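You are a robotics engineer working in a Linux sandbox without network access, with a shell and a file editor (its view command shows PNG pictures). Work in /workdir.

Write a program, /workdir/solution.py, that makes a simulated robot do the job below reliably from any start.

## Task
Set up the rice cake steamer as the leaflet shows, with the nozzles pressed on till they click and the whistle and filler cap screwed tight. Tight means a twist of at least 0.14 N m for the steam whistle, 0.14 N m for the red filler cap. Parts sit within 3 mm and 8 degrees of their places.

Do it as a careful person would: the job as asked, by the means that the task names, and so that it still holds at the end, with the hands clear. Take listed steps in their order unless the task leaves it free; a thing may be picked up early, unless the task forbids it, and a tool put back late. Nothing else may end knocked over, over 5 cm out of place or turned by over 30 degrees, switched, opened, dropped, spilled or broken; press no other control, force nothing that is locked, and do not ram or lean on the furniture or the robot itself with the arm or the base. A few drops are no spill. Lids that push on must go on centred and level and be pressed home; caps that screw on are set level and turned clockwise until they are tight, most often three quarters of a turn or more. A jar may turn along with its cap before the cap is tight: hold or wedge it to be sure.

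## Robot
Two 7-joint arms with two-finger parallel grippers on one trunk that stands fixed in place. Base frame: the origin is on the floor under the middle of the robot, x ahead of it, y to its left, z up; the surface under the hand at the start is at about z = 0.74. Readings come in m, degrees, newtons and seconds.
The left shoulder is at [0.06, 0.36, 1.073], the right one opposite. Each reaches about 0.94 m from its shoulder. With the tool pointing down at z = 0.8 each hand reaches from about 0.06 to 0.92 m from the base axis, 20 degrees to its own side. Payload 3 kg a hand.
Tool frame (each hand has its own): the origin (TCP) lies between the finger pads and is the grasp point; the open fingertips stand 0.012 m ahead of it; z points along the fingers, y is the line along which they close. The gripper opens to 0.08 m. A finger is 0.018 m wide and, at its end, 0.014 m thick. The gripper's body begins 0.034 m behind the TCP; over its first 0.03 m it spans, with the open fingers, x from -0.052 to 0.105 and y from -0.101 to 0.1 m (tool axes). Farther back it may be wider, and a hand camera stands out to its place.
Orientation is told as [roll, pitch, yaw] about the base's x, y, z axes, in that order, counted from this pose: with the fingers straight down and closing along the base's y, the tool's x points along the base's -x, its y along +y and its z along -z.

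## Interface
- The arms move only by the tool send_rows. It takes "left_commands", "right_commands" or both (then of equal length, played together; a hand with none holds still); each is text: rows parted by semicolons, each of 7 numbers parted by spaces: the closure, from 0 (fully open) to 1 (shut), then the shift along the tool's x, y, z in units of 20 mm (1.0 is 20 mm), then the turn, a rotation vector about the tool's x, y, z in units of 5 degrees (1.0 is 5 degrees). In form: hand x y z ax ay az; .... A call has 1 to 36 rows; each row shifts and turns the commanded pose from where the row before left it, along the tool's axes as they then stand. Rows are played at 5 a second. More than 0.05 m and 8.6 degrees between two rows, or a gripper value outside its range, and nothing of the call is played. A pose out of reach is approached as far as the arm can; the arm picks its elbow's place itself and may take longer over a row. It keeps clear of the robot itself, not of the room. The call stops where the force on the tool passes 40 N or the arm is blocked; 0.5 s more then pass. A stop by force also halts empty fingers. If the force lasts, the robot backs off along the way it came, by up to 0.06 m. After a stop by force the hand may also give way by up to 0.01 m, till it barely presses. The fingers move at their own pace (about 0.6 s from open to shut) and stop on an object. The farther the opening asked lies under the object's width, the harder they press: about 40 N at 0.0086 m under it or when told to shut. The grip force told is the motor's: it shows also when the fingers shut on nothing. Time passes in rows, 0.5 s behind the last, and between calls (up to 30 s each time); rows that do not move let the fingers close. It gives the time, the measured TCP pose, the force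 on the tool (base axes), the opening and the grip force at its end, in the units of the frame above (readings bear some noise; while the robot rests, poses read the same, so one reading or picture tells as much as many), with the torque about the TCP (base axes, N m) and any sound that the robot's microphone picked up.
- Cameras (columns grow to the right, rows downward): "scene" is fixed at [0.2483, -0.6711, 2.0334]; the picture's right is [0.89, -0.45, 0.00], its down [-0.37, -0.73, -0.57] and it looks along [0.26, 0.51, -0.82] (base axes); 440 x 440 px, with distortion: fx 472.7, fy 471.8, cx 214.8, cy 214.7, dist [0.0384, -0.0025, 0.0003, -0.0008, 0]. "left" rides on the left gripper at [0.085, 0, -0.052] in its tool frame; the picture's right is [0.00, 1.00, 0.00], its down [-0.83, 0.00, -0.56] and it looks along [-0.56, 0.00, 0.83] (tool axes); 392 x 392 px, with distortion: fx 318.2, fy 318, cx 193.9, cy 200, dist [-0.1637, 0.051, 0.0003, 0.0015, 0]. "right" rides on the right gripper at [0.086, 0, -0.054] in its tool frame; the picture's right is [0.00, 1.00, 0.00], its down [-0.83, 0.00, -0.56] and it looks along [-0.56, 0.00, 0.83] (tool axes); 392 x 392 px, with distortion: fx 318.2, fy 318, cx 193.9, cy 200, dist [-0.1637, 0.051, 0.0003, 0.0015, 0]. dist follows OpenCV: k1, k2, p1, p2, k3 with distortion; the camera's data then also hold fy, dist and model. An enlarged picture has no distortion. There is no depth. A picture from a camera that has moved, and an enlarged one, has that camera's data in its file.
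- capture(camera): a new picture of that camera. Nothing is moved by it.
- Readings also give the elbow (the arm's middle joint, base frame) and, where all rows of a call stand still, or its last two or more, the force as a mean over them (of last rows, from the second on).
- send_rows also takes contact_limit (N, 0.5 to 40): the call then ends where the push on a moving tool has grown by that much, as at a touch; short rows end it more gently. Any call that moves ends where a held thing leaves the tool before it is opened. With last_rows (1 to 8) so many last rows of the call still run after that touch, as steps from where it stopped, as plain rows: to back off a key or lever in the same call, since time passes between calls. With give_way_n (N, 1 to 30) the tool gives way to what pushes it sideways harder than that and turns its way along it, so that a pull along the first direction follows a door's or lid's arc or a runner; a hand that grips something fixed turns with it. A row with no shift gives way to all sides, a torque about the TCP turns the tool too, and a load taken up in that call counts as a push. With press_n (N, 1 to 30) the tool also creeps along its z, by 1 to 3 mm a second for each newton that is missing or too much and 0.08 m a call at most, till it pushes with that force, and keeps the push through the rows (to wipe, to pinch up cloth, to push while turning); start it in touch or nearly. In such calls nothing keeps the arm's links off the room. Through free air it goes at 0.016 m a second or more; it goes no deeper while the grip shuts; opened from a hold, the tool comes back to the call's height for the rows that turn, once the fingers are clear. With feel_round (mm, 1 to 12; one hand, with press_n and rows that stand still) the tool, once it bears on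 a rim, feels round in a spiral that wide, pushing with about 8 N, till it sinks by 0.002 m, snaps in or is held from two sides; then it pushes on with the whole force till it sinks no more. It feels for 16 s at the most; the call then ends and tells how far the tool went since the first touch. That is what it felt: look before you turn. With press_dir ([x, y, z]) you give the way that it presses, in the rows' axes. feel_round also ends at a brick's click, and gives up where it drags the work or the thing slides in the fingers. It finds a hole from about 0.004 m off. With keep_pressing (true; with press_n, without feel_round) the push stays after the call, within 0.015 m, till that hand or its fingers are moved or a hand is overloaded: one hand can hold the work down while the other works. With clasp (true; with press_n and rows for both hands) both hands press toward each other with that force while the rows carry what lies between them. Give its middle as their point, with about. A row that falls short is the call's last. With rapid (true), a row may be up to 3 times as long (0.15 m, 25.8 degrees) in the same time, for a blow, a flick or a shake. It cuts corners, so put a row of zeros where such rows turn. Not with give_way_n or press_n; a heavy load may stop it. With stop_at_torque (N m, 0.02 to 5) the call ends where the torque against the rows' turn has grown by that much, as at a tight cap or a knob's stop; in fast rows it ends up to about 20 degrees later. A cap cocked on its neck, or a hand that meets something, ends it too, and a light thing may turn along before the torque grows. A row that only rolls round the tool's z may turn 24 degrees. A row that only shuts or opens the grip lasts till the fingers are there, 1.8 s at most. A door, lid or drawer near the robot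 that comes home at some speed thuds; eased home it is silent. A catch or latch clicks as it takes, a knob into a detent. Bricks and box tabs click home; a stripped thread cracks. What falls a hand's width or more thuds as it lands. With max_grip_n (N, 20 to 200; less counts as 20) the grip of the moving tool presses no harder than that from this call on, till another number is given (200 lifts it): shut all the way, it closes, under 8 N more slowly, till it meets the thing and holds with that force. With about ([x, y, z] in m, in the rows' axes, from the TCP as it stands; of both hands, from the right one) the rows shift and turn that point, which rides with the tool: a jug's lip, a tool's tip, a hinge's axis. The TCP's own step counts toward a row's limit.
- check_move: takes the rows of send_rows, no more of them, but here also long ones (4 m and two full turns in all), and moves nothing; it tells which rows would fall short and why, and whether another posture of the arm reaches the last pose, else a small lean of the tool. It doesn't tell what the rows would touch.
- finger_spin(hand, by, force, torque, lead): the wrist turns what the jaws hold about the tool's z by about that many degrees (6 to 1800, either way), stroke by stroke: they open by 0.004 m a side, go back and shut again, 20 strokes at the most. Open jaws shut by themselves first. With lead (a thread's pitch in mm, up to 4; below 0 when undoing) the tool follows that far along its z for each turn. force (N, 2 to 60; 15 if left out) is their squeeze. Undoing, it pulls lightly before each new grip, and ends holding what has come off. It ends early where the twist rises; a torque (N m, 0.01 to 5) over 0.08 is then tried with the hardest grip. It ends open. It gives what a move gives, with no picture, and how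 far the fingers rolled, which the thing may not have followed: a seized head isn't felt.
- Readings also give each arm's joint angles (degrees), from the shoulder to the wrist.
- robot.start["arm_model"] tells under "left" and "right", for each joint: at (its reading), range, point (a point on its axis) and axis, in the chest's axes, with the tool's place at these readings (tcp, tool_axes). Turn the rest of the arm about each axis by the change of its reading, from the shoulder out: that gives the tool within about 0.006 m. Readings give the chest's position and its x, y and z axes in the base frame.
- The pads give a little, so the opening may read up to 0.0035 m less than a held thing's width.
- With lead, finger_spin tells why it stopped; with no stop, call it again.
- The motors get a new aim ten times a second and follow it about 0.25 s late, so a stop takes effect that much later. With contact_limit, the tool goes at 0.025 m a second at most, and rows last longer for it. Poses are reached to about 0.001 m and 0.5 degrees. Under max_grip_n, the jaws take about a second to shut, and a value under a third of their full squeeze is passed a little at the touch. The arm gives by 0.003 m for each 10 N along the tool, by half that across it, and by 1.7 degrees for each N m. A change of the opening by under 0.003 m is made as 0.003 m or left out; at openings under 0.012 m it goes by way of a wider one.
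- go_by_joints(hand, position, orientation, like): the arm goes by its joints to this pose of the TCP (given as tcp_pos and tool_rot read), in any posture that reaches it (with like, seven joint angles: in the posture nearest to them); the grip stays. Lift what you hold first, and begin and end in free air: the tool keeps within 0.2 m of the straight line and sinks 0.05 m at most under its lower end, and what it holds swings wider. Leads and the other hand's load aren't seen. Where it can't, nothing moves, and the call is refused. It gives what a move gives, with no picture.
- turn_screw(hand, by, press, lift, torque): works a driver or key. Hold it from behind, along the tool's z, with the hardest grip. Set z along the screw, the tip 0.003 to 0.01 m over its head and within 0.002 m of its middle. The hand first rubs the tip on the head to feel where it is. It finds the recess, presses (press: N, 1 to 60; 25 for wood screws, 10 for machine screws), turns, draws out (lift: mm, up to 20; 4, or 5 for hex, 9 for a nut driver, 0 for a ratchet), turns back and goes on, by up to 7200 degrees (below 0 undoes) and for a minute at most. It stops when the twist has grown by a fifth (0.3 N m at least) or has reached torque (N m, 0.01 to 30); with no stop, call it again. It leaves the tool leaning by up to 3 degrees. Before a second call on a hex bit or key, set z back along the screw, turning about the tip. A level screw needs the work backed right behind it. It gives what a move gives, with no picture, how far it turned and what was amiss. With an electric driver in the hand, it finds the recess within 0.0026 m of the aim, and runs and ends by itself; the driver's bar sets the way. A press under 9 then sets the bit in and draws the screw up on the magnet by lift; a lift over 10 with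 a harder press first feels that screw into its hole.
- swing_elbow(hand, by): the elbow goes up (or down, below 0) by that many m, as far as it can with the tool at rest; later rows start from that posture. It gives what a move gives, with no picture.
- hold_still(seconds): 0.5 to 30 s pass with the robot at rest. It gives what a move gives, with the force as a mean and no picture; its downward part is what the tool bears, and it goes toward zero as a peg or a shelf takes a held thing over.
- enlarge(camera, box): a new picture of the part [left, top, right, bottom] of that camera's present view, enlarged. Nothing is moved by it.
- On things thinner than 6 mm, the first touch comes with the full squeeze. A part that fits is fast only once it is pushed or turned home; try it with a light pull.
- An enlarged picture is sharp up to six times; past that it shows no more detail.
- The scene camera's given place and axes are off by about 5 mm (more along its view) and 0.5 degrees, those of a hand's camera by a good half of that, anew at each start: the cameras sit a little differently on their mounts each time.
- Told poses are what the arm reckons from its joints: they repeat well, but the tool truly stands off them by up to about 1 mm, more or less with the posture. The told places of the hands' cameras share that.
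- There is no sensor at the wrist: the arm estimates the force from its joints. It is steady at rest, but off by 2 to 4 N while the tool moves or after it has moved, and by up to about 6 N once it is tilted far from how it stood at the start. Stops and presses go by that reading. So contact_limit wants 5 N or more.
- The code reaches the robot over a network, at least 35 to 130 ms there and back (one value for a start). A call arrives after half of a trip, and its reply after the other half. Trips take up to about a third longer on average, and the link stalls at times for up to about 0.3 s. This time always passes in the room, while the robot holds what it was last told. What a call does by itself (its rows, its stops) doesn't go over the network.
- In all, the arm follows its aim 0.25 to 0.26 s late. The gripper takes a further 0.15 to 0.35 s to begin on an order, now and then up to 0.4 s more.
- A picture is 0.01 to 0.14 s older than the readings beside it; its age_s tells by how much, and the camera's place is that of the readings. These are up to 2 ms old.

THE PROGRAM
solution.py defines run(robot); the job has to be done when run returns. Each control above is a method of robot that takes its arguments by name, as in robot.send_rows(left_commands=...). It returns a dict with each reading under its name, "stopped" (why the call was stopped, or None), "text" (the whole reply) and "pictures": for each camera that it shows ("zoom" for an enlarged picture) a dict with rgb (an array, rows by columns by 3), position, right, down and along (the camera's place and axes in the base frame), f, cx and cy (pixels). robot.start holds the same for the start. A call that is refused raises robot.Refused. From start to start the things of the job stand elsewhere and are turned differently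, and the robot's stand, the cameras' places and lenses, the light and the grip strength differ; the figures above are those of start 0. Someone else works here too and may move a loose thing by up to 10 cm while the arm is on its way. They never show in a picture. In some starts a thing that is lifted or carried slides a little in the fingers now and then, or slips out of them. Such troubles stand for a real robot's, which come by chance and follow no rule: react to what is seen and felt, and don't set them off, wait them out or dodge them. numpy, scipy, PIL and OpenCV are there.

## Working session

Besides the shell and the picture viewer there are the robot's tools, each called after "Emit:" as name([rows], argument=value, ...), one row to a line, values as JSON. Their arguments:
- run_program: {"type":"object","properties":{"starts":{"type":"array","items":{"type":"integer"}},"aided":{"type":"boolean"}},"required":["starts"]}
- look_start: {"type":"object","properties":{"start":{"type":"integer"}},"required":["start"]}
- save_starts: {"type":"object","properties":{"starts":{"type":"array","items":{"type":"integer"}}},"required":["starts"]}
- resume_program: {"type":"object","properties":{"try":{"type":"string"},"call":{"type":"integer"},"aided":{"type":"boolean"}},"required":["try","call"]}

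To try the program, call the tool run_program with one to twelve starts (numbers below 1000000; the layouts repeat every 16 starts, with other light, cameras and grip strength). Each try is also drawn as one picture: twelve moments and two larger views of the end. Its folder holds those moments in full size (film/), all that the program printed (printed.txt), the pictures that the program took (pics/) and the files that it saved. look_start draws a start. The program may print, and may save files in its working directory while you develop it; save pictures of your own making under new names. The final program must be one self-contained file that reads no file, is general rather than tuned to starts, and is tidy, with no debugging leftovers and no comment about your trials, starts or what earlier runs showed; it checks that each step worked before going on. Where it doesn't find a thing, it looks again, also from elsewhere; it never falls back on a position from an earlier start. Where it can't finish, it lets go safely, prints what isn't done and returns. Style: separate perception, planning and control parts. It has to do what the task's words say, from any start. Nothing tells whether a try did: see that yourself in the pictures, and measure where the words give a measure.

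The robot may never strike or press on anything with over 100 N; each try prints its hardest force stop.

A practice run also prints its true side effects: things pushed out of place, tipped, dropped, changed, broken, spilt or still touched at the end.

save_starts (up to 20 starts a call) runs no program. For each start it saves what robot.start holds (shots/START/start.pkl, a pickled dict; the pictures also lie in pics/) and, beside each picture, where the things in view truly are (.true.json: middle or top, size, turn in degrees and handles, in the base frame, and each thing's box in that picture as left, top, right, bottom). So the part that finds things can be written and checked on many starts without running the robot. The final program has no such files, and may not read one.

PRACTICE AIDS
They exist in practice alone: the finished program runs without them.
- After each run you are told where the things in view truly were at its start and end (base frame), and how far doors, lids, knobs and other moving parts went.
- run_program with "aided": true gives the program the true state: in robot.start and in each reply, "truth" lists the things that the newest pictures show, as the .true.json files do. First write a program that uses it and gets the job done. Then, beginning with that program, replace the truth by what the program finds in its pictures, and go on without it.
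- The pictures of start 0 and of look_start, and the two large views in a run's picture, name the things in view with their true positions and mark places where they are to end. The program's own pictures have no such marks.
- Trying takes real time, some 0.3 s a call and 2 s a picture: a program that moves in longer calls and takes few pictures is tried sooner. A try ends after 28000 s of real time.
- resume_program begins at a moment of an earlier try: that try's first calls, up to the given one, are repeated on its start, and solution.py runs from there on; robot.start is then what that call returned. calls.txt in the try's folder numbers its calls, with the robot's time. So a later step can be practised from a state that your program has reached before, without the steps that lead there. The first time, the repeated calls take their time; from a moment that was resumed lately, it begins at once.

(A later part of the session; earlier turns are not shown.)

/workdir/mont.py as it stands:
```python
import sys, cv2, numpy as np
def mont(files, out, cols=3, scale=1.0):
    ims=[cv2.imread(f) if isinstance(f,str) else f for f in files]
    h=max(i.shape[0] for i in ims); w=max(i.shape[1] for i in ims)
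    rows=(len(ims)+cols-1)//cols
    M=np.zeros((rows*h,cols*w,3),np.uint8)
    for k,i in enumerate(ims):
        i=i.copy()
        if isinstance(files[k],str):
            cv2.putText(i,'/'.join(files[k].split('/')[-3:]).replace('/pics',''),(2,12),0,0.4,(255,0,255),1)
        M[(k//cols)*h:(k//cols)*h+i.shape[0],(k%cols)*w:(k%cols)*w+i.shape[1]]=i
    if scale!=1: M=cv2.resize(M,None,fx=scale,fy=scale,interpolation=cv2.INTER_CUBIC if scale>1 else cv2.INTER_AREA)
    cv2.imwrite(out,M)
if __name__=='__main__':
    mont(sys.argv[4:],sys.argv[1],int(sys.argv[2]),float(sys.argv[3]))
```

View /workdir/tmp/a.png

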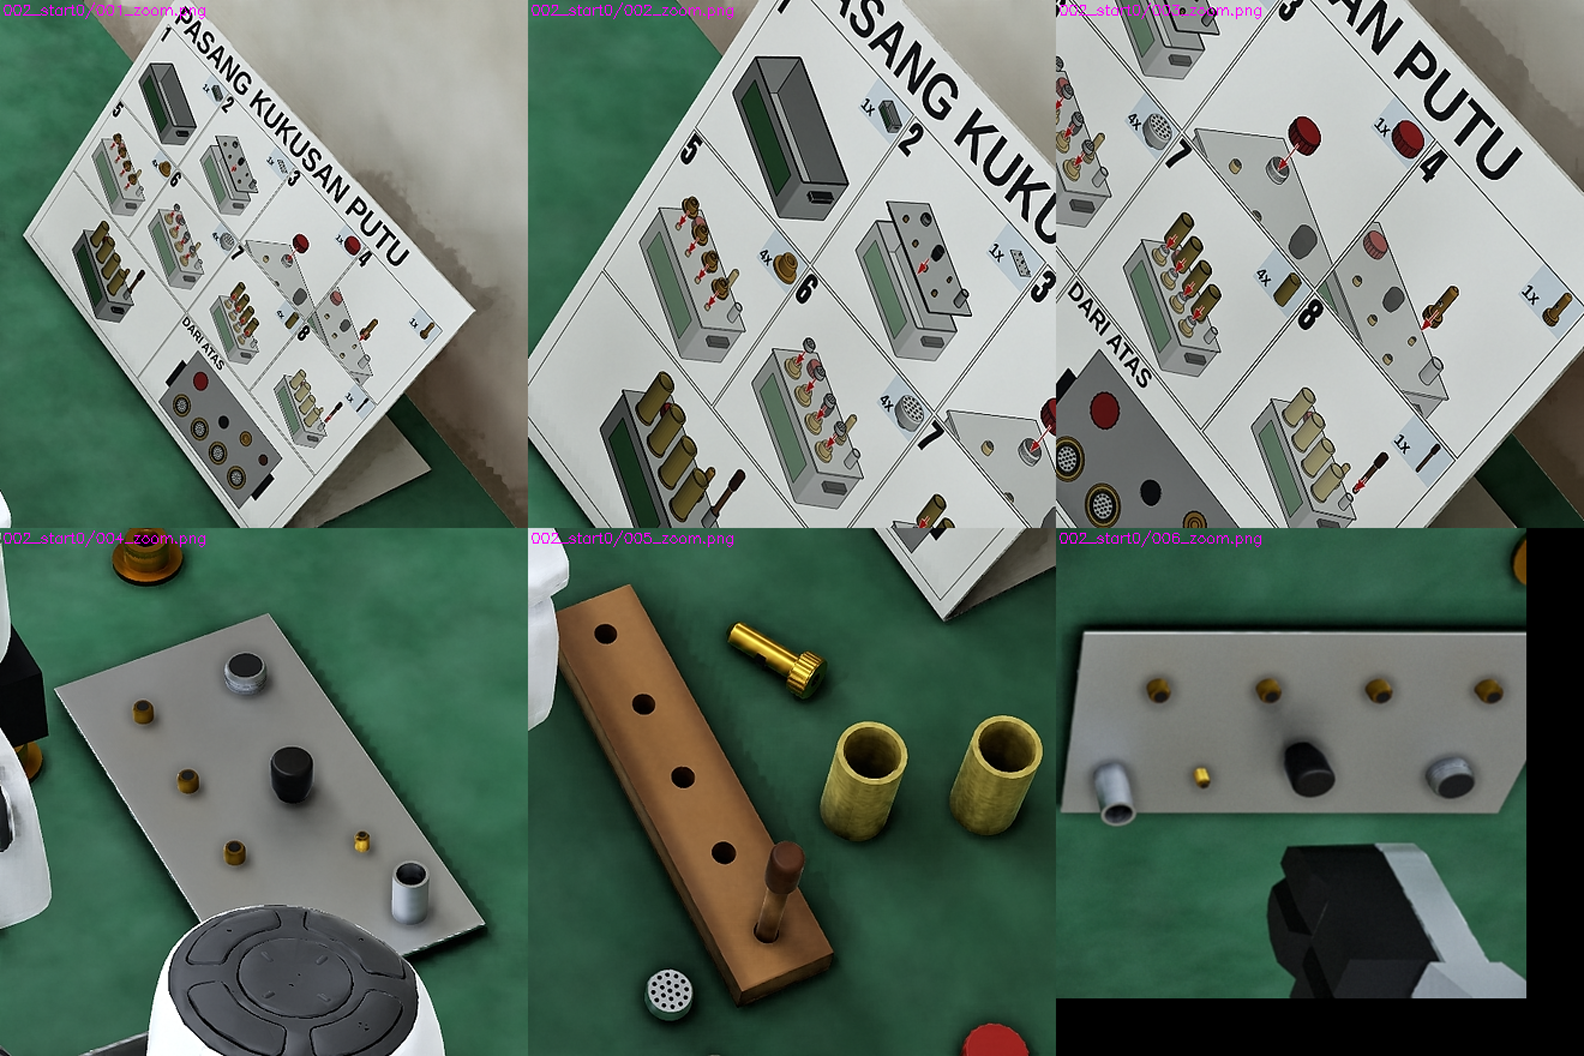

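View /workdir/tmp/b.png

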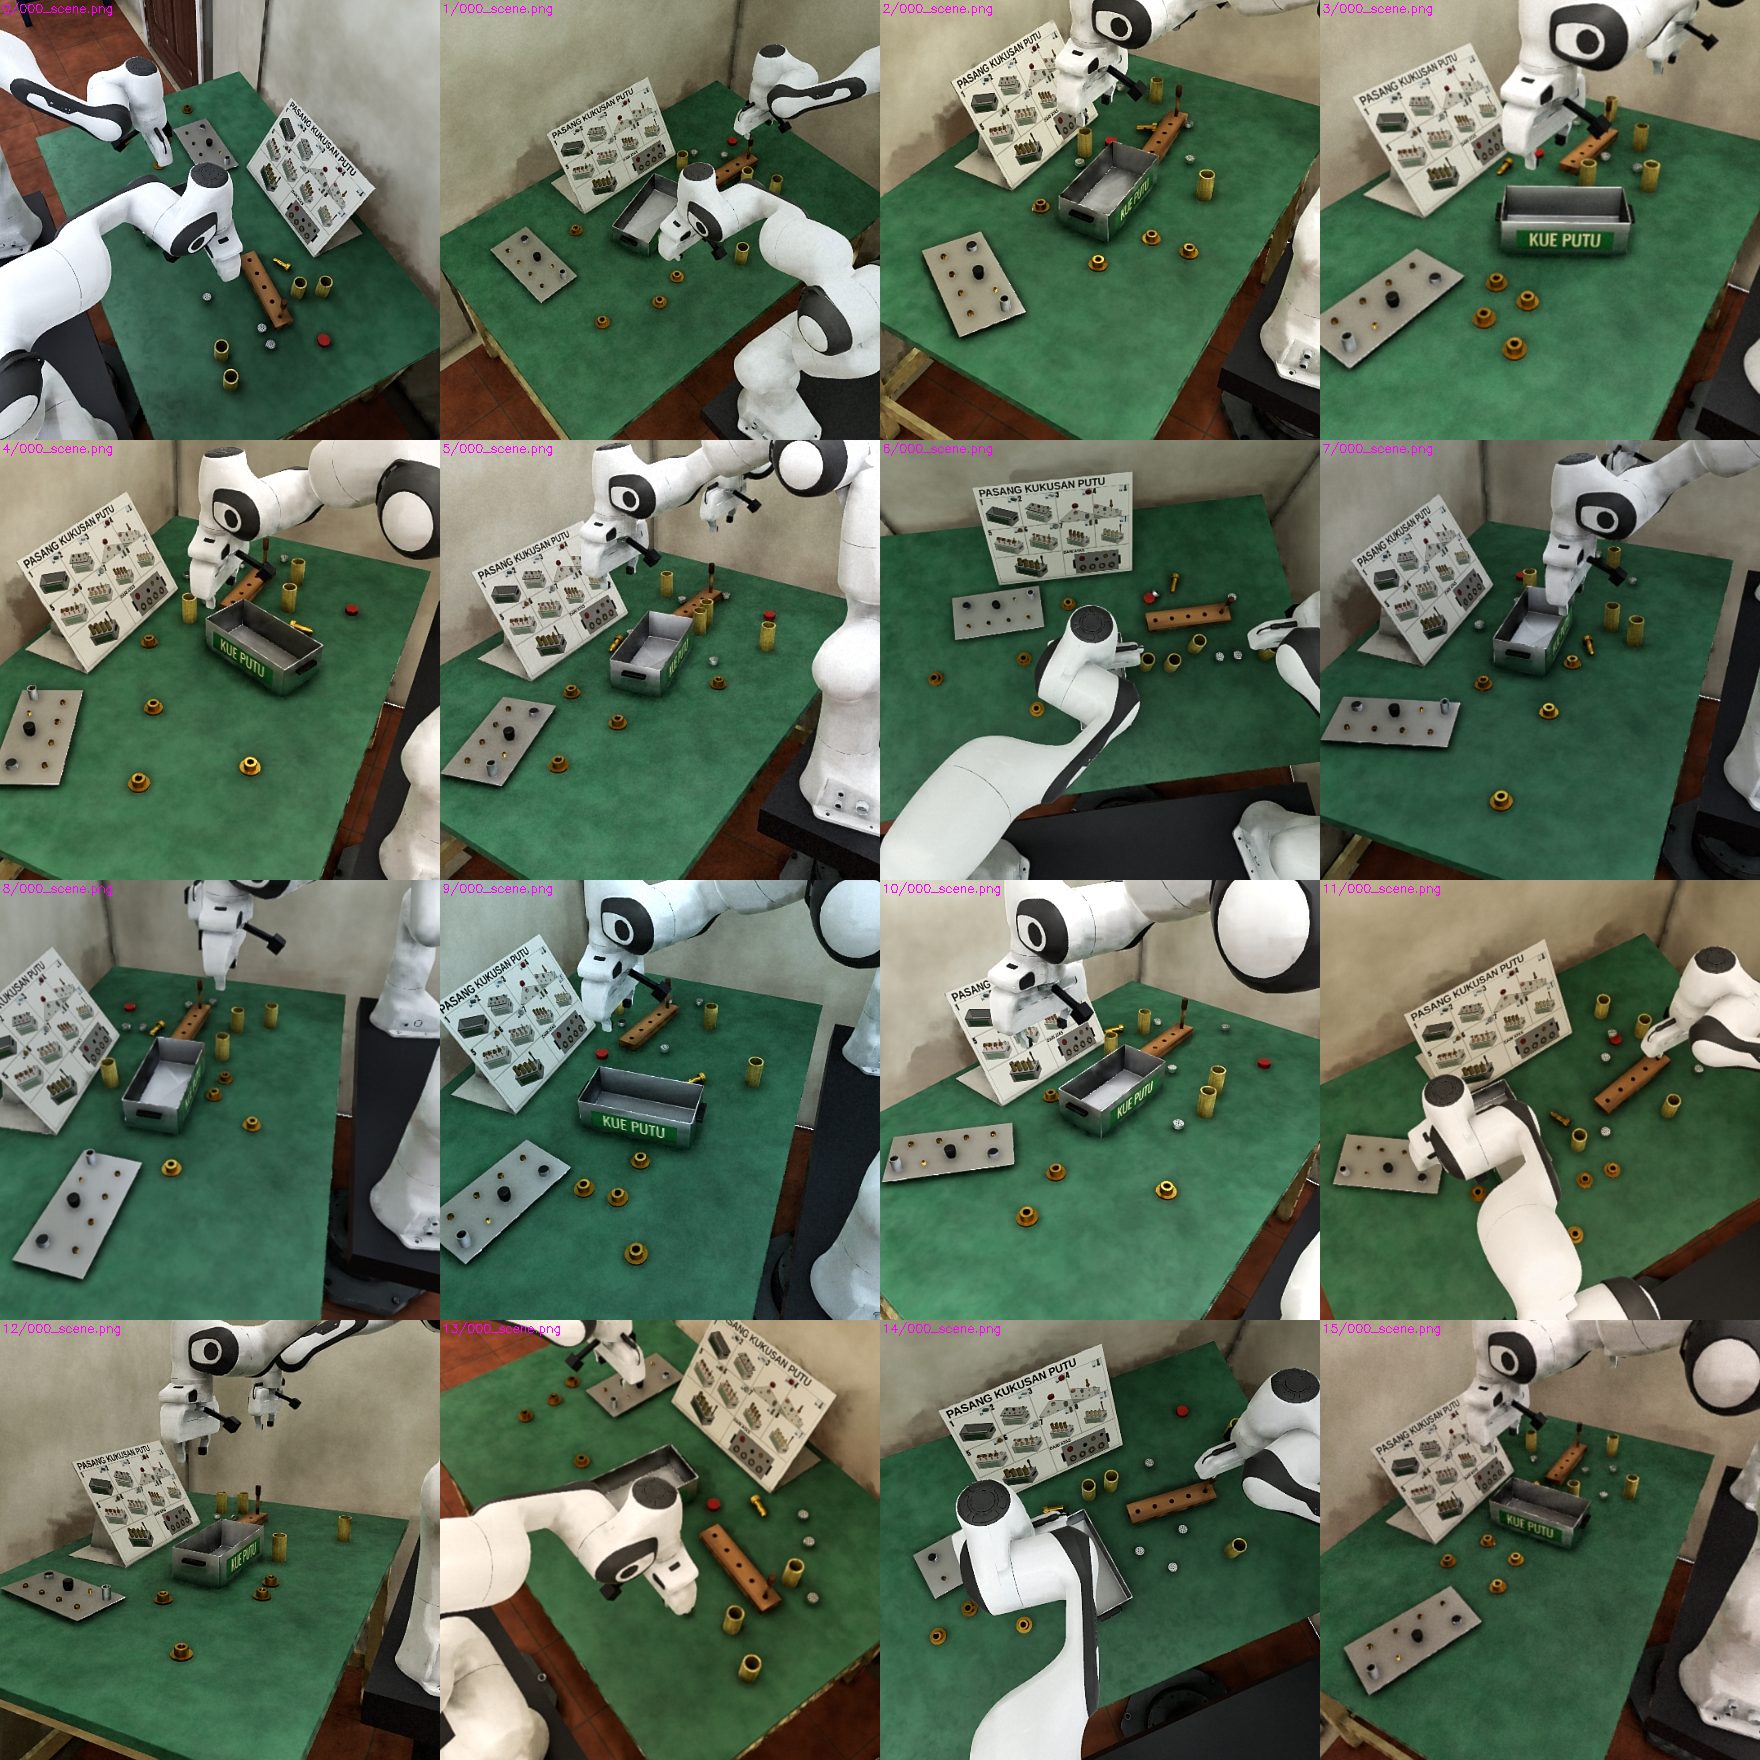

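```bash
cd /workdir; cat > truth.py <<'EOF'
import json, pickle, numpy as np
def truth(s):
    out=[]
    for c in ('scene','left','right'):
        for t in json.load(open(f'shots/{s}/pics/000_{c}.true.json'))['things']:
            if not any(o['name']==t['name'] and o['centre']==t['centre'] for o in out): out.append(t)
    return out
if __name__=='__main__':
    for s in range(16):
        T=truth(s); d=pickle.load(open(f'shots/{s}/start.pkl','rb'))
        print('--',s,'scene',d['pictures']['scene']['position'],d['pictures']['scene']['f'],'hand f',d['pictures']['left']['f'],d['pictures']['left']['rgb'].shape[0],'chest',d['chest position'],'L',d['left_tcp_pos'],'R',d['right_tcp_pos'])
        names=sorted(set(t['name'] for t in T))
        print('   '+'; '.join(n.split()[-1]+':'+' '.join('(%.2f,%.2f'%tuple(t['centre'][:2])+(',%d'%t['yaw'] if n.split()[-1] in('boiler','lid','whistle') else '')+(',t%d'%t['tilt'] if t['tilt'] else '')+')' for t in T if t['name']==n) for n in names), 'z', min(t['foot_top_z'][0] for t in T if 'whistle' not in t['name']))
    print({(t['name'],tuple(t['size'])) for s in range(16) for t in truth(s)})
EOF
python3 truth.py
```

```text
-- 0 scene [ 0.2483 -0.6711  2.0334] 472.7 hand f 318.2 392 chest [-0.0001, -0.0001, 1.073] L [0.5001, 0.2032, 1.0606] R [0.4853, -0.1823, 1.098]
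   mould:(0.81,-0.27) (0.46,-0.30) (0.44,-0.38) (0.74,-0.23); pusher:(0.65,-0.28); strainer:(0.49,-0.13) (0.59,-0.29) (0.59,0.01) (0.59,-0.34); cap:(0.73,-0.39); nozzle:(0.57,0.41) (0.78,0.63) (0.64,0.52); whistle:(0.75,-0.13,114,t97); boiler:(0.54,0.18,-2); lid:(0.76,0.41,-90) z 0.74
-- 1 scene [-0.2277  0.9762  2.2903] 599.7 hand f 318.2 392 chest [0.0, -0.0, 1.0729] L [0.4172, 0.3098, 1.044] R [0.6238, -0.1585, 1.0319]
   mould:(0.43,0.07) (0.56,-0.22) (0.65,-0.17) (0.85,-0.06); pusher:(0.72,-0.25); strainer:(0.87,-0.13) (0.66,-0.07) (0.53,0.07) (0.79,-0.21); nozzle:(0.86,0.40) (0.48,0.36) (0.51,0.27) (0.54,0.54); whistle:(0.58,-0.10,-47,t97); boiler:(0.73,0.19,-70); lid:(0.84,0.58,-177) z 0.74
-- 2 scene [0.0292 1.1835 1.6979] 599.7 hand f 318.2 392 chest [0.0001, 0.0, 1.0731] L [0.5581, 0.3076, 1.0798] R [0.605, -0.2058, 1.064]
   mould:(0.75,0.04) (0.71,-0.31) (0.40,0.04) (0.92,-0.28); pusher:(0.61,-0.23); strainer:(0.84,-0.31) (0.56,-0.23) (0.73,0.10) (0.49,-0.07); nozzle:(0.34,0.25) (0.72,0.29) (0.50,0.39) (0.44,0.25); whistle:(0.66,-0.14,-47,t96); boiler:(0.58,0.19,92); lid:(0.70,0.57,149) z 0.74
-- 3 scene [0.1405 1.0088 1.4465] 496.7 hand f 318.2 392 chest [-0.0001, 0.0001, 1.0731] L [0.5237, 0.3643, 1.0223] R [0.5133, -0.1689, 1.009]
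   mould:(0.60,0.04) (0.46,-0.03) (0.56,-0.21) (0.72,-0.34); pusher:(0.67,-0.21); strainer:(0.52,-0.10) (0.62,-0.10) (0.79,-0.25); cap:(0.79,-0.02); nozzle:(0.58,0.45) (0.46,0.56) (0.51,0.46) (0.55,0.53); whistle:(0.82,0.09,97,t97); boiler:(0.55,0.24,31); lid:(0.72,0.60,86) z 0.74
-- 4 scene [0.1409 1.0473 1.6897] 599.7 hand f 318.2 392 chest [-0.0, -0.0001, 1.0733] L [0.5606, 0.1073, 1.0181] R [0.4143, -0.3138, 1.1031]
   mould:(0.75,-0.12) (0.55,-0.41) (0.76,-0.48) (0.53,-0.28); pusher:(0.65,-0.41); strainer:(0.63,-0.51) (0.73,-0.42) (0.85,-0.30) (0.75,-0.20); nozzle:(0.80,0.02) (0.67,0.23) (0.59,0.42) (0.41,0.29); whistle:(0.47,-0.19,-177,t97); boiler:(0.52,-0.04,158); lid:(0.84,0.40,-65) z 0.74
-- 5 scene [-0.119   1.2636  1.6098] 593.9 hand f 318.2 392 chest [0.0001, -0.0, 1.073] L [0.6279, 0.3042, 1.0364] R [0.6181, -0.1668, 1.0152]
   mould:(0.80,-0.17) (0.40,-0.05) (0.60,-0.07) (0.59,-0.02); pusher:(0.67,-0.21); strainer:(0.73,-0.15) (0.48,0.10) (0.74,0.11) (0.63,-0.24); nozzle:(0.71,0.41) (0.42,0.18) (0.56,0.62) (0.54,0.44); whistle:(0.74,0.18,169,t96); boiler:(0.61,0.19,-77); lid:(0.72,0.62,108) z 0.74
-- 6 scene [0.2589 0.066  1.8957] 403.7 hand f 318.2 392 chest [-0.0001, -0.0001, 1.0728] L [0.483, 0.047, 1.0173] R [0.4676, -0.365, 1.0894]
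   mould:(0.53,-0.19) (0.58,-0.27) (0.54,-0.12) (0.53,-0.47); pusher:(0.67,-0.36); strainer:(0.76,-0.18,t41) (0.54,-0.33) (0.53,-0.39) (0.72,-0.41); nozzle:(0.77,0.09) (0.61,0.24) (0.45,0.21) (0.58,0.50); whistle:(0.79,-0.24,161,t97); boiler:(0.50,0.02,-2); lid:(0.76,0.30,-88) z 0.733
-- 7 scene [0.185  1.2547 1.6285] 590.0 hand f 318.2 392 chest [0.0001, -0.0002, 1.073] L [0.4915, 0.2675, 1.0042] R [0.5252, -0.2298, 1.0473]
   mould:(0.74,-0.13) (0.40,0.01) (0.47,-0.03) (0.55,-0.35); pusher:(0.67,-0.35); strainer:(0.80,0.09) (0.48,-0.28) (0.75,-0.06) (0.62,-0.41); nozzle:(0.52,0.15) (0.51,0.61) (0.51,0.34) (0.69,0.30); whistle:(0.50,0.08,120,t97); boiler:(0.64,0.10,-87); lid:(0.82,0.49,-164) z 0.74
-- 8 scene [0.3109 0.9705 1.5058] 448.5 hand f 318.2 392 chest [0.0, 0.0001, 1.073] L [0.4867, 0.1662, 1.1052] R [0.6432, -0.2405, 1.0431]
   mould:(0.54,-0.04) (0.80,0.15) (0.53,-0.18) (0.43,-0.23); pusher:(0.66,-0.24); strainer:(0.71,-0.27) (0.86,-0.10) (0.64,-0.31) (0.81,-0.11); nozzle:(0.51,0.06) (0.55,0.39) (0.52,0.14) (0.40,0.22); whistle:(0.77,-0.11,72,t97); boiler:(0.63,0.16,-88); lid:(0.68,0.53,-91) z 0.74
-- 9 scene [0.2444 0.8278 1.5102] 456.8 hand f 318.2 392 chest [0.0, -0.0, 1.073] L [0.6034, 0.1161, 1.0303] R [0.591, -0.3695, 1.0415]
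   mould:(0.52,-0.34) (0.84,-0.40) (0.34,-0.12) (0.82,-0.31); pusher:(0.67,-0.36); strainer:(0.59,-0.45) (0.60,-0.17) (0.77,-0.24) (0.68,-0.43); nozzle:(0.59,0.35) (0.51,0.24) (0.43,0.44) (0.52,0.34); whistle:(0.48,-0.06,48,t97); boiler:(0.56,0.11,-175); lid:(0.74,0.42,76) z 0.74
-- 10 scene [0.1076 0.7185 1.4517] 448.8 hand f 318.2 392 chest [0.0001, 0.0, 1.0729] L [0.6492, 0.2291, 1.0474] R [0.4876, -0.3184, 1.0312]
   mould:(0.80,-0.16) (0.48,-0.20) (0.81,-0.34) (0.46,-0.10); pusher:(0.71,-0.40); strainer:(0.48,-0.01) (0.61,-0.52) (0.62,-0.21) (0.80,-0.41); nozzle:(0.79,0.10) (0.60,0.28) (0.56,0.39) (0.39,0.17); whistle:(0.88,-0.28,51,t97); boiler:(0.66,0.00,-90); lid:(0.82,0.38,50) z 0.74
-- 11 scene [0.146  0.4271 2.1695] 568.7 hand f 318.2 392 chest [0.0001, 0.0, 1.0729] L [0.6, 0.3295, 1.0235] R [0.5586, -0.1947, 1.0847]
   mould:(0.56,0.03) (0.52,-0.23) (0.77,-0.32) (0.89,-0.25); pusher:(0.66,-0.30); strainer:(0.80,-0.23) (0.58,-0.38) (0.55,-0.05) (0.75,-0.17); nozzle:(0.46,-0.01) (0.47,0.07) (0.58,0.33) (0.36,0.17); whistle:(0.65,0.04,91,t96); boiler:(0.67,0.20,178); lid:(0.76,0.48,54) z 0.74
-- 12 scene [0.0662 1.2482 1.2652] 514.8 hand f 318.2 392 chest [-0.0002, -0.0001, 1.0729] L [0.604, 0.2628, 1.0635] R [0.6406, -0.2741, 1.0655]
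   mould:(0.48,0.01) (0.82,-0.34) (0.36,-0.24) (0.75,-0.36); pusher:(0.67,-0.30); strainer:(0.54,-0.16) (0.90,-0.22) (0.73,-0.25,t90) (0.80,-0.26); nozzle:(0.63,0.36) (0.45,0.16) (0.48,0.53) (0.44,0.24); whistle:(0.74,-0.04,81,t97); boiler:(0.61,0.11,-92); lid:(0.85,0.44,170) z 0.736
-- 13 scene [ 0.0953 -0.7742  2.0119] 593.8 hand f 318.2 392 chest [-0.0, -0.0001, 1.073] L [0.636, 0.1038, 1.0897] R [0.4202, -0.3428, 1.0061]
   mould:(0.58,-0.23) (0.78,-0.42) (0.58,-0.43) (0.54,-0.54); pusher:(0.69,-0.42); strainer:(0.88,-0.37) (0.93,-0.30) (0.52,-0.34) (0.78,-0.49); nozzle:(0.63,0.43) (0.57,0.18) (0.71,0.46) (0.53,0.42); whistle:(0.86,-0.22,-99,t97); boiler:(0.62,-0.01,-5); lid:(0.86,0.34,-177) z 0.74
-- 14 scene [0.384  0.2157 1.8898] 422.3 hand f 318.2 392 chest [-0.0, 0.0003, 1.073] L [0.6195, 0.2765, 1.0792] R [0.6384, -0.2133, 1.0351]
   mould:(0.80,0.06) (0.80,-0.00) (0.49,-0.23) (0.81,-0.39); pusher:(0.68,-0.24); strainer:(0.51,-0.06) (0.59,0.00) (0.60,-0.14) (0.82,-0.13); nozzle:(0.64,0.39) (0.62,0.48) (0.58,0.57) (0.53,0.36); whistle:(0.79,0.17,-98,t97); boiler:(0.60,0.15,6); lid:(0.77,0.43,-81) z 0.74
-- 15 scene [0.1956 0.8829 1.5318] 392.0 hand f 318.2 392 chest [-0.0001, -0.0001, 1.0731] L [0.65, 0.1962, 1.0665] R [0.5492, -0.3011, 1.1071]
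   mould:(0.56,-0.05) (0.55,-0.38) (0.41,-0.16) (0.83,-0.27); pusher:(0.67,-0.33); strainer:(0.59,-0.22) (0.78,-0.20) (0.48,-0.12) (0.51,-0.28); nozzle:(0.59,0.26) (0.70,0.23) (0.75,0.35) (0.59,0.36); whistle:(0.71,-0.04,44,t97); boiler:(0.61,0.09,-179); lid:(0.68,0.57,68) z 0.74
{('bamboo mould', (0.038, 0.038, 0.072)), ('steam whistle', (0.025, 0.025, 0.06)), ('cake strainer', (0.026, 0.026, 0.017)), ('red filler cap', (0.033, 0.033, 0.014)), ('steam nozzle', (0.042, 0.042, 0.019)), ('steamer lid', (0.268, 0.138, 0.041)), ('steamer boiler', (0.296, 0.134, 0.085)), ('cake pusher', (0.018, 0.018, 0.118))}
```

View /workdir/runs/002_start0/film.png

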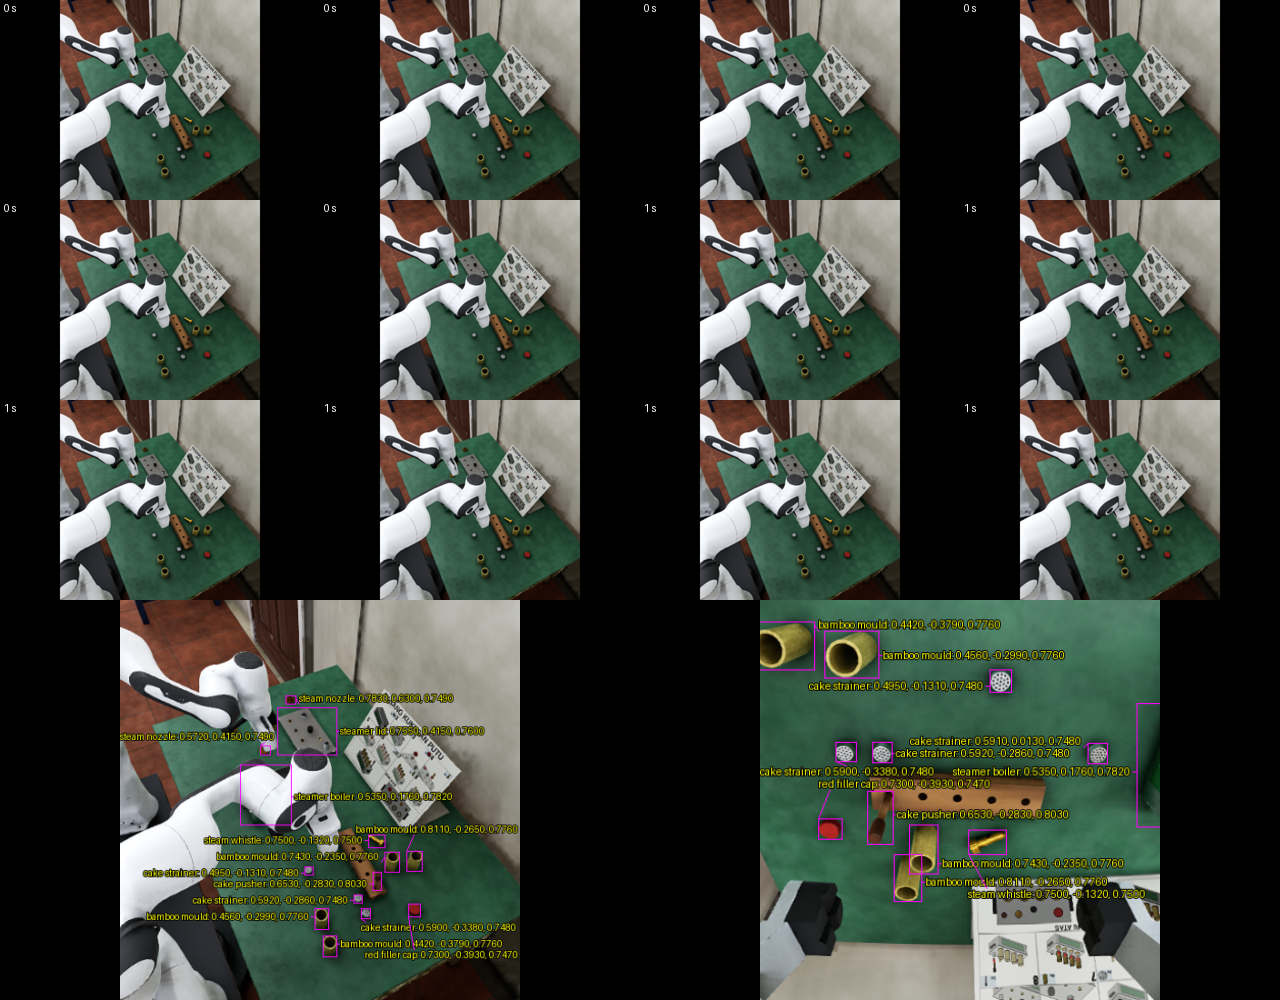

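```bash
cd /workdir; cat > solution.py <<'EOF'
import numpy as np, pickle, os, time, sys
def run(robot):
    print(os.getcwd(), os.listdir('.'), sys.version, os.path.exists('/workdir/mont.py'))
    def proj(p,P):
        d=np.array(P)-p['position']; return p['cx']+p['f']*d@p['right']/(d@p['along']), p['cy']+p['f']*d@p['down']/(d@p['along'])
    sc=robot.start['pictures']['scene']
    if abs(sc['f']-403.7)<1:
        for y in (30,72):
            for x in (90,135,182):
                robot.enlarge(camera='scene', box=[x,y,x+74,y+74])
    for t in robot.start['truth']:
        if t['tilt']>10:
            for c in ('scene','right'):
                u,v=proj(robot.start['pictures'][c],t['centre'])
                try: robot.enlarge(camera=c, box=[u-33,v-33,u+33,v+33])
                except robot.Refused as e: print(e)
    t=time.time()
    r=robot.send_rows(left_commands='0 0 0 -1 0 0 0')
    print(time.time()-t, r.keys(), r['pictures'].keys()); print(r['text'])
EOF
```

```text
(no output)
```

Emit:
run_program(starts=[6,12], aided=true)

```text
start 6: the program ran to its end; ended at 2 s after 11 calls; force stops 0; side effects: none; picture: runs/003_start6/film.png
truly, at the start (base frame, m): steamer boiler middle [0.497, 0.022, 0.782], turned -2.0 degrees; steamer lid middle [0.763, 0.305, 0.76], turned -88.0 degrees; cake strainer middle [0.763, -0.184, 0.749], turned -143.0 degrees; bamboo mould middle [0.529, -0.188, 0.776], turned -25.0 degrees; cake strainer middle [0.536, -0.334, 0.748], turned 163.0 degrees; bamboo mould middle [0.576, -0.269, 0.776], turned -172.0 degrees; cake strainer middle [0.534, -0.387, 0.748], turned 80.0 degrees; bamboo mould middle [0.541, -0.116, 0.776], turned -167.0 degrees; cake strainer middle [0.718, -0.412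, 0.748], turned 174.0 degrees; bamboo mould middle [0.53, -0.473, 0.776], turned 17.0 degrees; cake pusher middle [0.67, -0.365, 0.803], turned -90.0 degrees; steam nozzle middle [0.765, 0.089, 0.749], turned 7.0 degrees; steam nozzle middle [0.606, 0.239, 0.749], turned -16.0 degrees; steam nozzle middle [0.453, 0.214, 0.749], turned 3.0 degrees; steam nozzle middle [0.58, 0.497, 0.749], turned -63.0 degrees; steam whistle middle [0.787, -0.244, 0.75], turned 161.0 degrees
truly, at the end (base frame, m): steamer boiler middle [0.497, 0.022, 0.782], turned -2.0 degrees; steamer lid middle [0.763, 0.305, 0.76], turned -88.0 degrees; cake strainer middle [0.763, -0.184, 0.749], turned -143.0 degrees; bamboo mould middle [0.529, -0.188, 0.776], turned -25.0 degrees; cake strainer middle [0.536, -0.334, 0.748], turned 163.0 degrees; bamboo mould middle [0.576, -0.269, 0.776], turned -172.0 degrees; cake strainer middle [0.534, -0.387, 0.748], turned 80.0 degrees; bamboo mould middle [0.541, -0.116, 0.776], turned -167.0 degrees; cake strainer middle [0.718, -0.412, 0.748], turned 174.0 degrees; bamboo mould middle [0.53, -0.473, 0.776], turned 17.0 degrees; cake pusher middle [0.67, -0.365, 0.803], turned -90.0 degrees; steam nozzle middle [0.765, 0.089, 0.749], turned 7.0 degrees; steam nozzle middle [0.606, 0.239, 0.749], turned -16.0 degrees; steam nozzle middle [0.453, 0.214, 0.749], turned 3.0 degrees; steam nozzle middle [0.58, 0.497, 0.749], turned -63.0 degrees; steam whistle middle [0.787, -0.244, 0.75], turned 161.0 degrees
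/workdir/runs/003_start6 ['.link', 'solution.py', 'printed.txt', 'pics'] 3.13.15 (main, Aug  5 2026, 12:25:43) [GCC 15.3.0] True
0.7675423622131348 dict_keys(['stopped', 'text', 'time', 'left_tcp_pos', 'left_tool_rot', 'left_wrist_force', 'left_moment', 'left_gripper_width', 'left_gripper_force', 'left_joint angles', 'left_elbow', 'right_tcp_pos', 'right_tool_rot', 'right_wrist_force', 'right_moment', 'right_gripper_width', 'right_gripper_force', 'right_joint angles', 'right_elbow', "left joints allow a turn about the tool's z of", 'chest position', 'chest axes', 'truth', 'pictures']) dict_keys([])
time: 1.6
left_tcp_pos: [0.4831, 0.0466, 1.0374]
left_tool_rot: [0.0, 0.0, 0.0]
left_wrist_force: [-0.1, -1.6, 0.4]
left_moment: [-0.04, 0.13, -0.07]
left_gripper_width: 0.0801
left_gripper_force: 0.0
left_joint angles: [27.8, -1.6, 8.7, 125.6, 0.3, 56.0, 36.3]
left_elbow: [0.1189, 0.3152, 1.391]
right_tcp_pos: [0.4677, -0.3651, 1.0893]
right_tool_rot: [0.0, 0.0, 0.0]
right_wrist_force: [0.0, 0.0, 0.2]
right_moment: [0.0, 0.04, 0.01]
right_gripper_width: 0.0801
right_gripper_force: 0.1
right_joint angles: [-0.7, -25.3, 0.0, 141.8, 0.0, 63.5, -0.7]
right_elbow: [-0.0007, -0.3592, 1.3943]
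left joints allow a turn about the tool's z of: [240.0, -80.0]
chest position: [0.0, -0.0001, 1.0728]
chest axes: [[1.0, 0.0, 0.0], [0.0, 1.0, 0.0], [0.0, 0.0, 1.0]]

start 12: the program ran to its end; ended at 1 s after 5 calls; force stops 0; side effects: none; picture: runs/003_start12/film.png
truly, at the start (base frame, m): steamer boiler middle [0.606, 0.113, 0.782], turned -92.0 degrees; steamer lid middle [0.85, 0.439, 0.76], turned 170.0 degrees; cake strainer middle [0.538, -0.161, 0.748], turned -35.0 degrees; bamboo mould middle [0.483, 0.005, 0.776], turned 17.0 degrees; cake strainer middle [0.896, -0.221, 0.748], turned 136.0 degrees; bamboo mould middle [0.818, -0.34, 0.776], turned 174.0 degrees; cake strainer middle [0.726, -0.247, 0.753], turned -141.0 degrees; bamboo mould middle [0.363, -0.238, 0.776], turned 178.0 degrees; cake strainer middle [0.796, -0.257, 0.748], turned 155.0 degrees; bamboo mould middle [0.746, -0.365, 0.776], turned -23.0 degrees; cake pusher middle [0.667, -0.302, 0.803], turned -93.0 degrees; steam nozzle middle [0.632, 0.356, 0.749], turned 62.0 degrees; steam nozzle middle [0.448, 0.161, 0.749], turned -68.0 degrees; steam nozzle middle [0.485, 0.533, 0.749], turned 162.0 degrees; steam nozzle middle [0.44, 0.239, 0.749], turned 51.0 degrees; steam whistle middle [0.743, -0.041, 0.75], turned 81.0 degrees
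truly, at the end (base frame, m): steamer boiler middle [0.606, 0.113, 0.782], turned -92.0 degrees; steamer lid middle [0.85, 0.439, 0.76], turned 170.0 degrees; cake strainer middle [0.538, -0.161, 0.748], turned -35.0 degrees; bamboo mould middle [0.483, 0.005, 0.776], turned 17.0 degrees; cake strainer middle [0.896, -0.221, 0.748], turned 136.0 degrees; bamboo mould middle [0.818, -0.34, 0.776], turned 174.0 degrees; cake strainer middle [0.726, -0.247, 0.753], turned -141.0 degrees; bamboo mould middle [0.363, -0.238, 0.776], turned 178.0 degrees; cake strainer middle [0.796, -0.257, 0.748], turned 155.0 degrees; bamboo mould middle [0.746, -0.365, 0.776], turned -23.0 degrees; cake pusher middle [0.667, -0.302, 0.803], turned -93.0 degrees; steam nozzle middle [0.632, 0.356, 0.749], turned 62.0 degrees; steam nozzle middle [0.448, 0.161, 0.749], turned -68.0 degrees; steam nozzle middle [0.485, 0.533, 0.749], turned 162.0 degrees; steam nozzle middle [0.44, 0.239, 0.749], turned 51.0 degrees; steam whistle middle [0.743, -0.041, 0.75], turned 81.0 degrees
/workdir/runs/003_start12 ['.link', 'solution.py', 'printed.txt', 'pics'] 3.13.15 (main, Aug  5 2026, 12:25:43) [GCC 15.3.0] True
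407.5069248272923 is not a number from 0 to 392
0.7685403823852539 dict_keys(['stopped', 'text', 'time', 'left_tcp_pos', 'left_tool_rot', 'left_wrist_force', 'left_moment', 'left_gripper_width', 'left_gripper_force', 'left_joint angles', 'left_elbow', 'right_tcp_pos', 'right_tool_rot', 'right_wrist_force', 'right_moment', 'right_gripper_width', 'right_gripper_force', 'right_joint angles', 'right_elbow', "left joints allow a turn about the tool's z of", 'chest position', 'chest axes', 'truth', 'pictures']) dict_keys([])
time: 1.1
left_tcp_pos: [0.604, 0.263, 1.0835]
left_tool_rot: [0.0, 0.1, 0.0]
left_wrist_force: [0.2, 1.3, -1.1]
left_moment: [-0.21, 0.06, -0.02]
left_gripper_width: 0.08
left_gripper_force: 0.0
left_joint angles: [7.2, 0.3, 2.9, 116.2, 0.0, 63.5, 10.1]
left_elbow: [0.1431, 0.345, 1.389]
right_tcp_pos: [0.6406, -0.2741, 1.0655]
right_tool_rot: [0.0, 0.0, 0.0]
right_wrist_force: [0.4, -2.1, 0.7]
right_moment: [0.2, 0.0, 0.07]
right_gripper_width: 0.08
right_gripper_force: 0.1
right_joint angles: [5.7, 6.9, 2.8, 110.6, -0.4, 62.4, 8.7]
right_elbow: [0.1791, -0.344, 1.3768]
left joints allow a turn about the tool's z of: [210.0, -100.0]
chest position: [-0.0001, -0.0001, 1.0729]
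chest axes: [[1.0, 0.0, -0.0001], [0.0, 1.0, 0.0], [0.0001, 0.0, 1.0]]
```

```bash
cd /workdir; python3 mont.py tmp/a.png 3 1.3 runs/003_start6/pics/00[1-6]_zoom.png; python3 mont.py tmp/b.png 4 1 runs/003_start6/pics/00[7-9]_zoom.png runs/003_start6/pics/01*_zoom.png runs/003_start12/pics/*zoom.png
```

```text
(no output)
```

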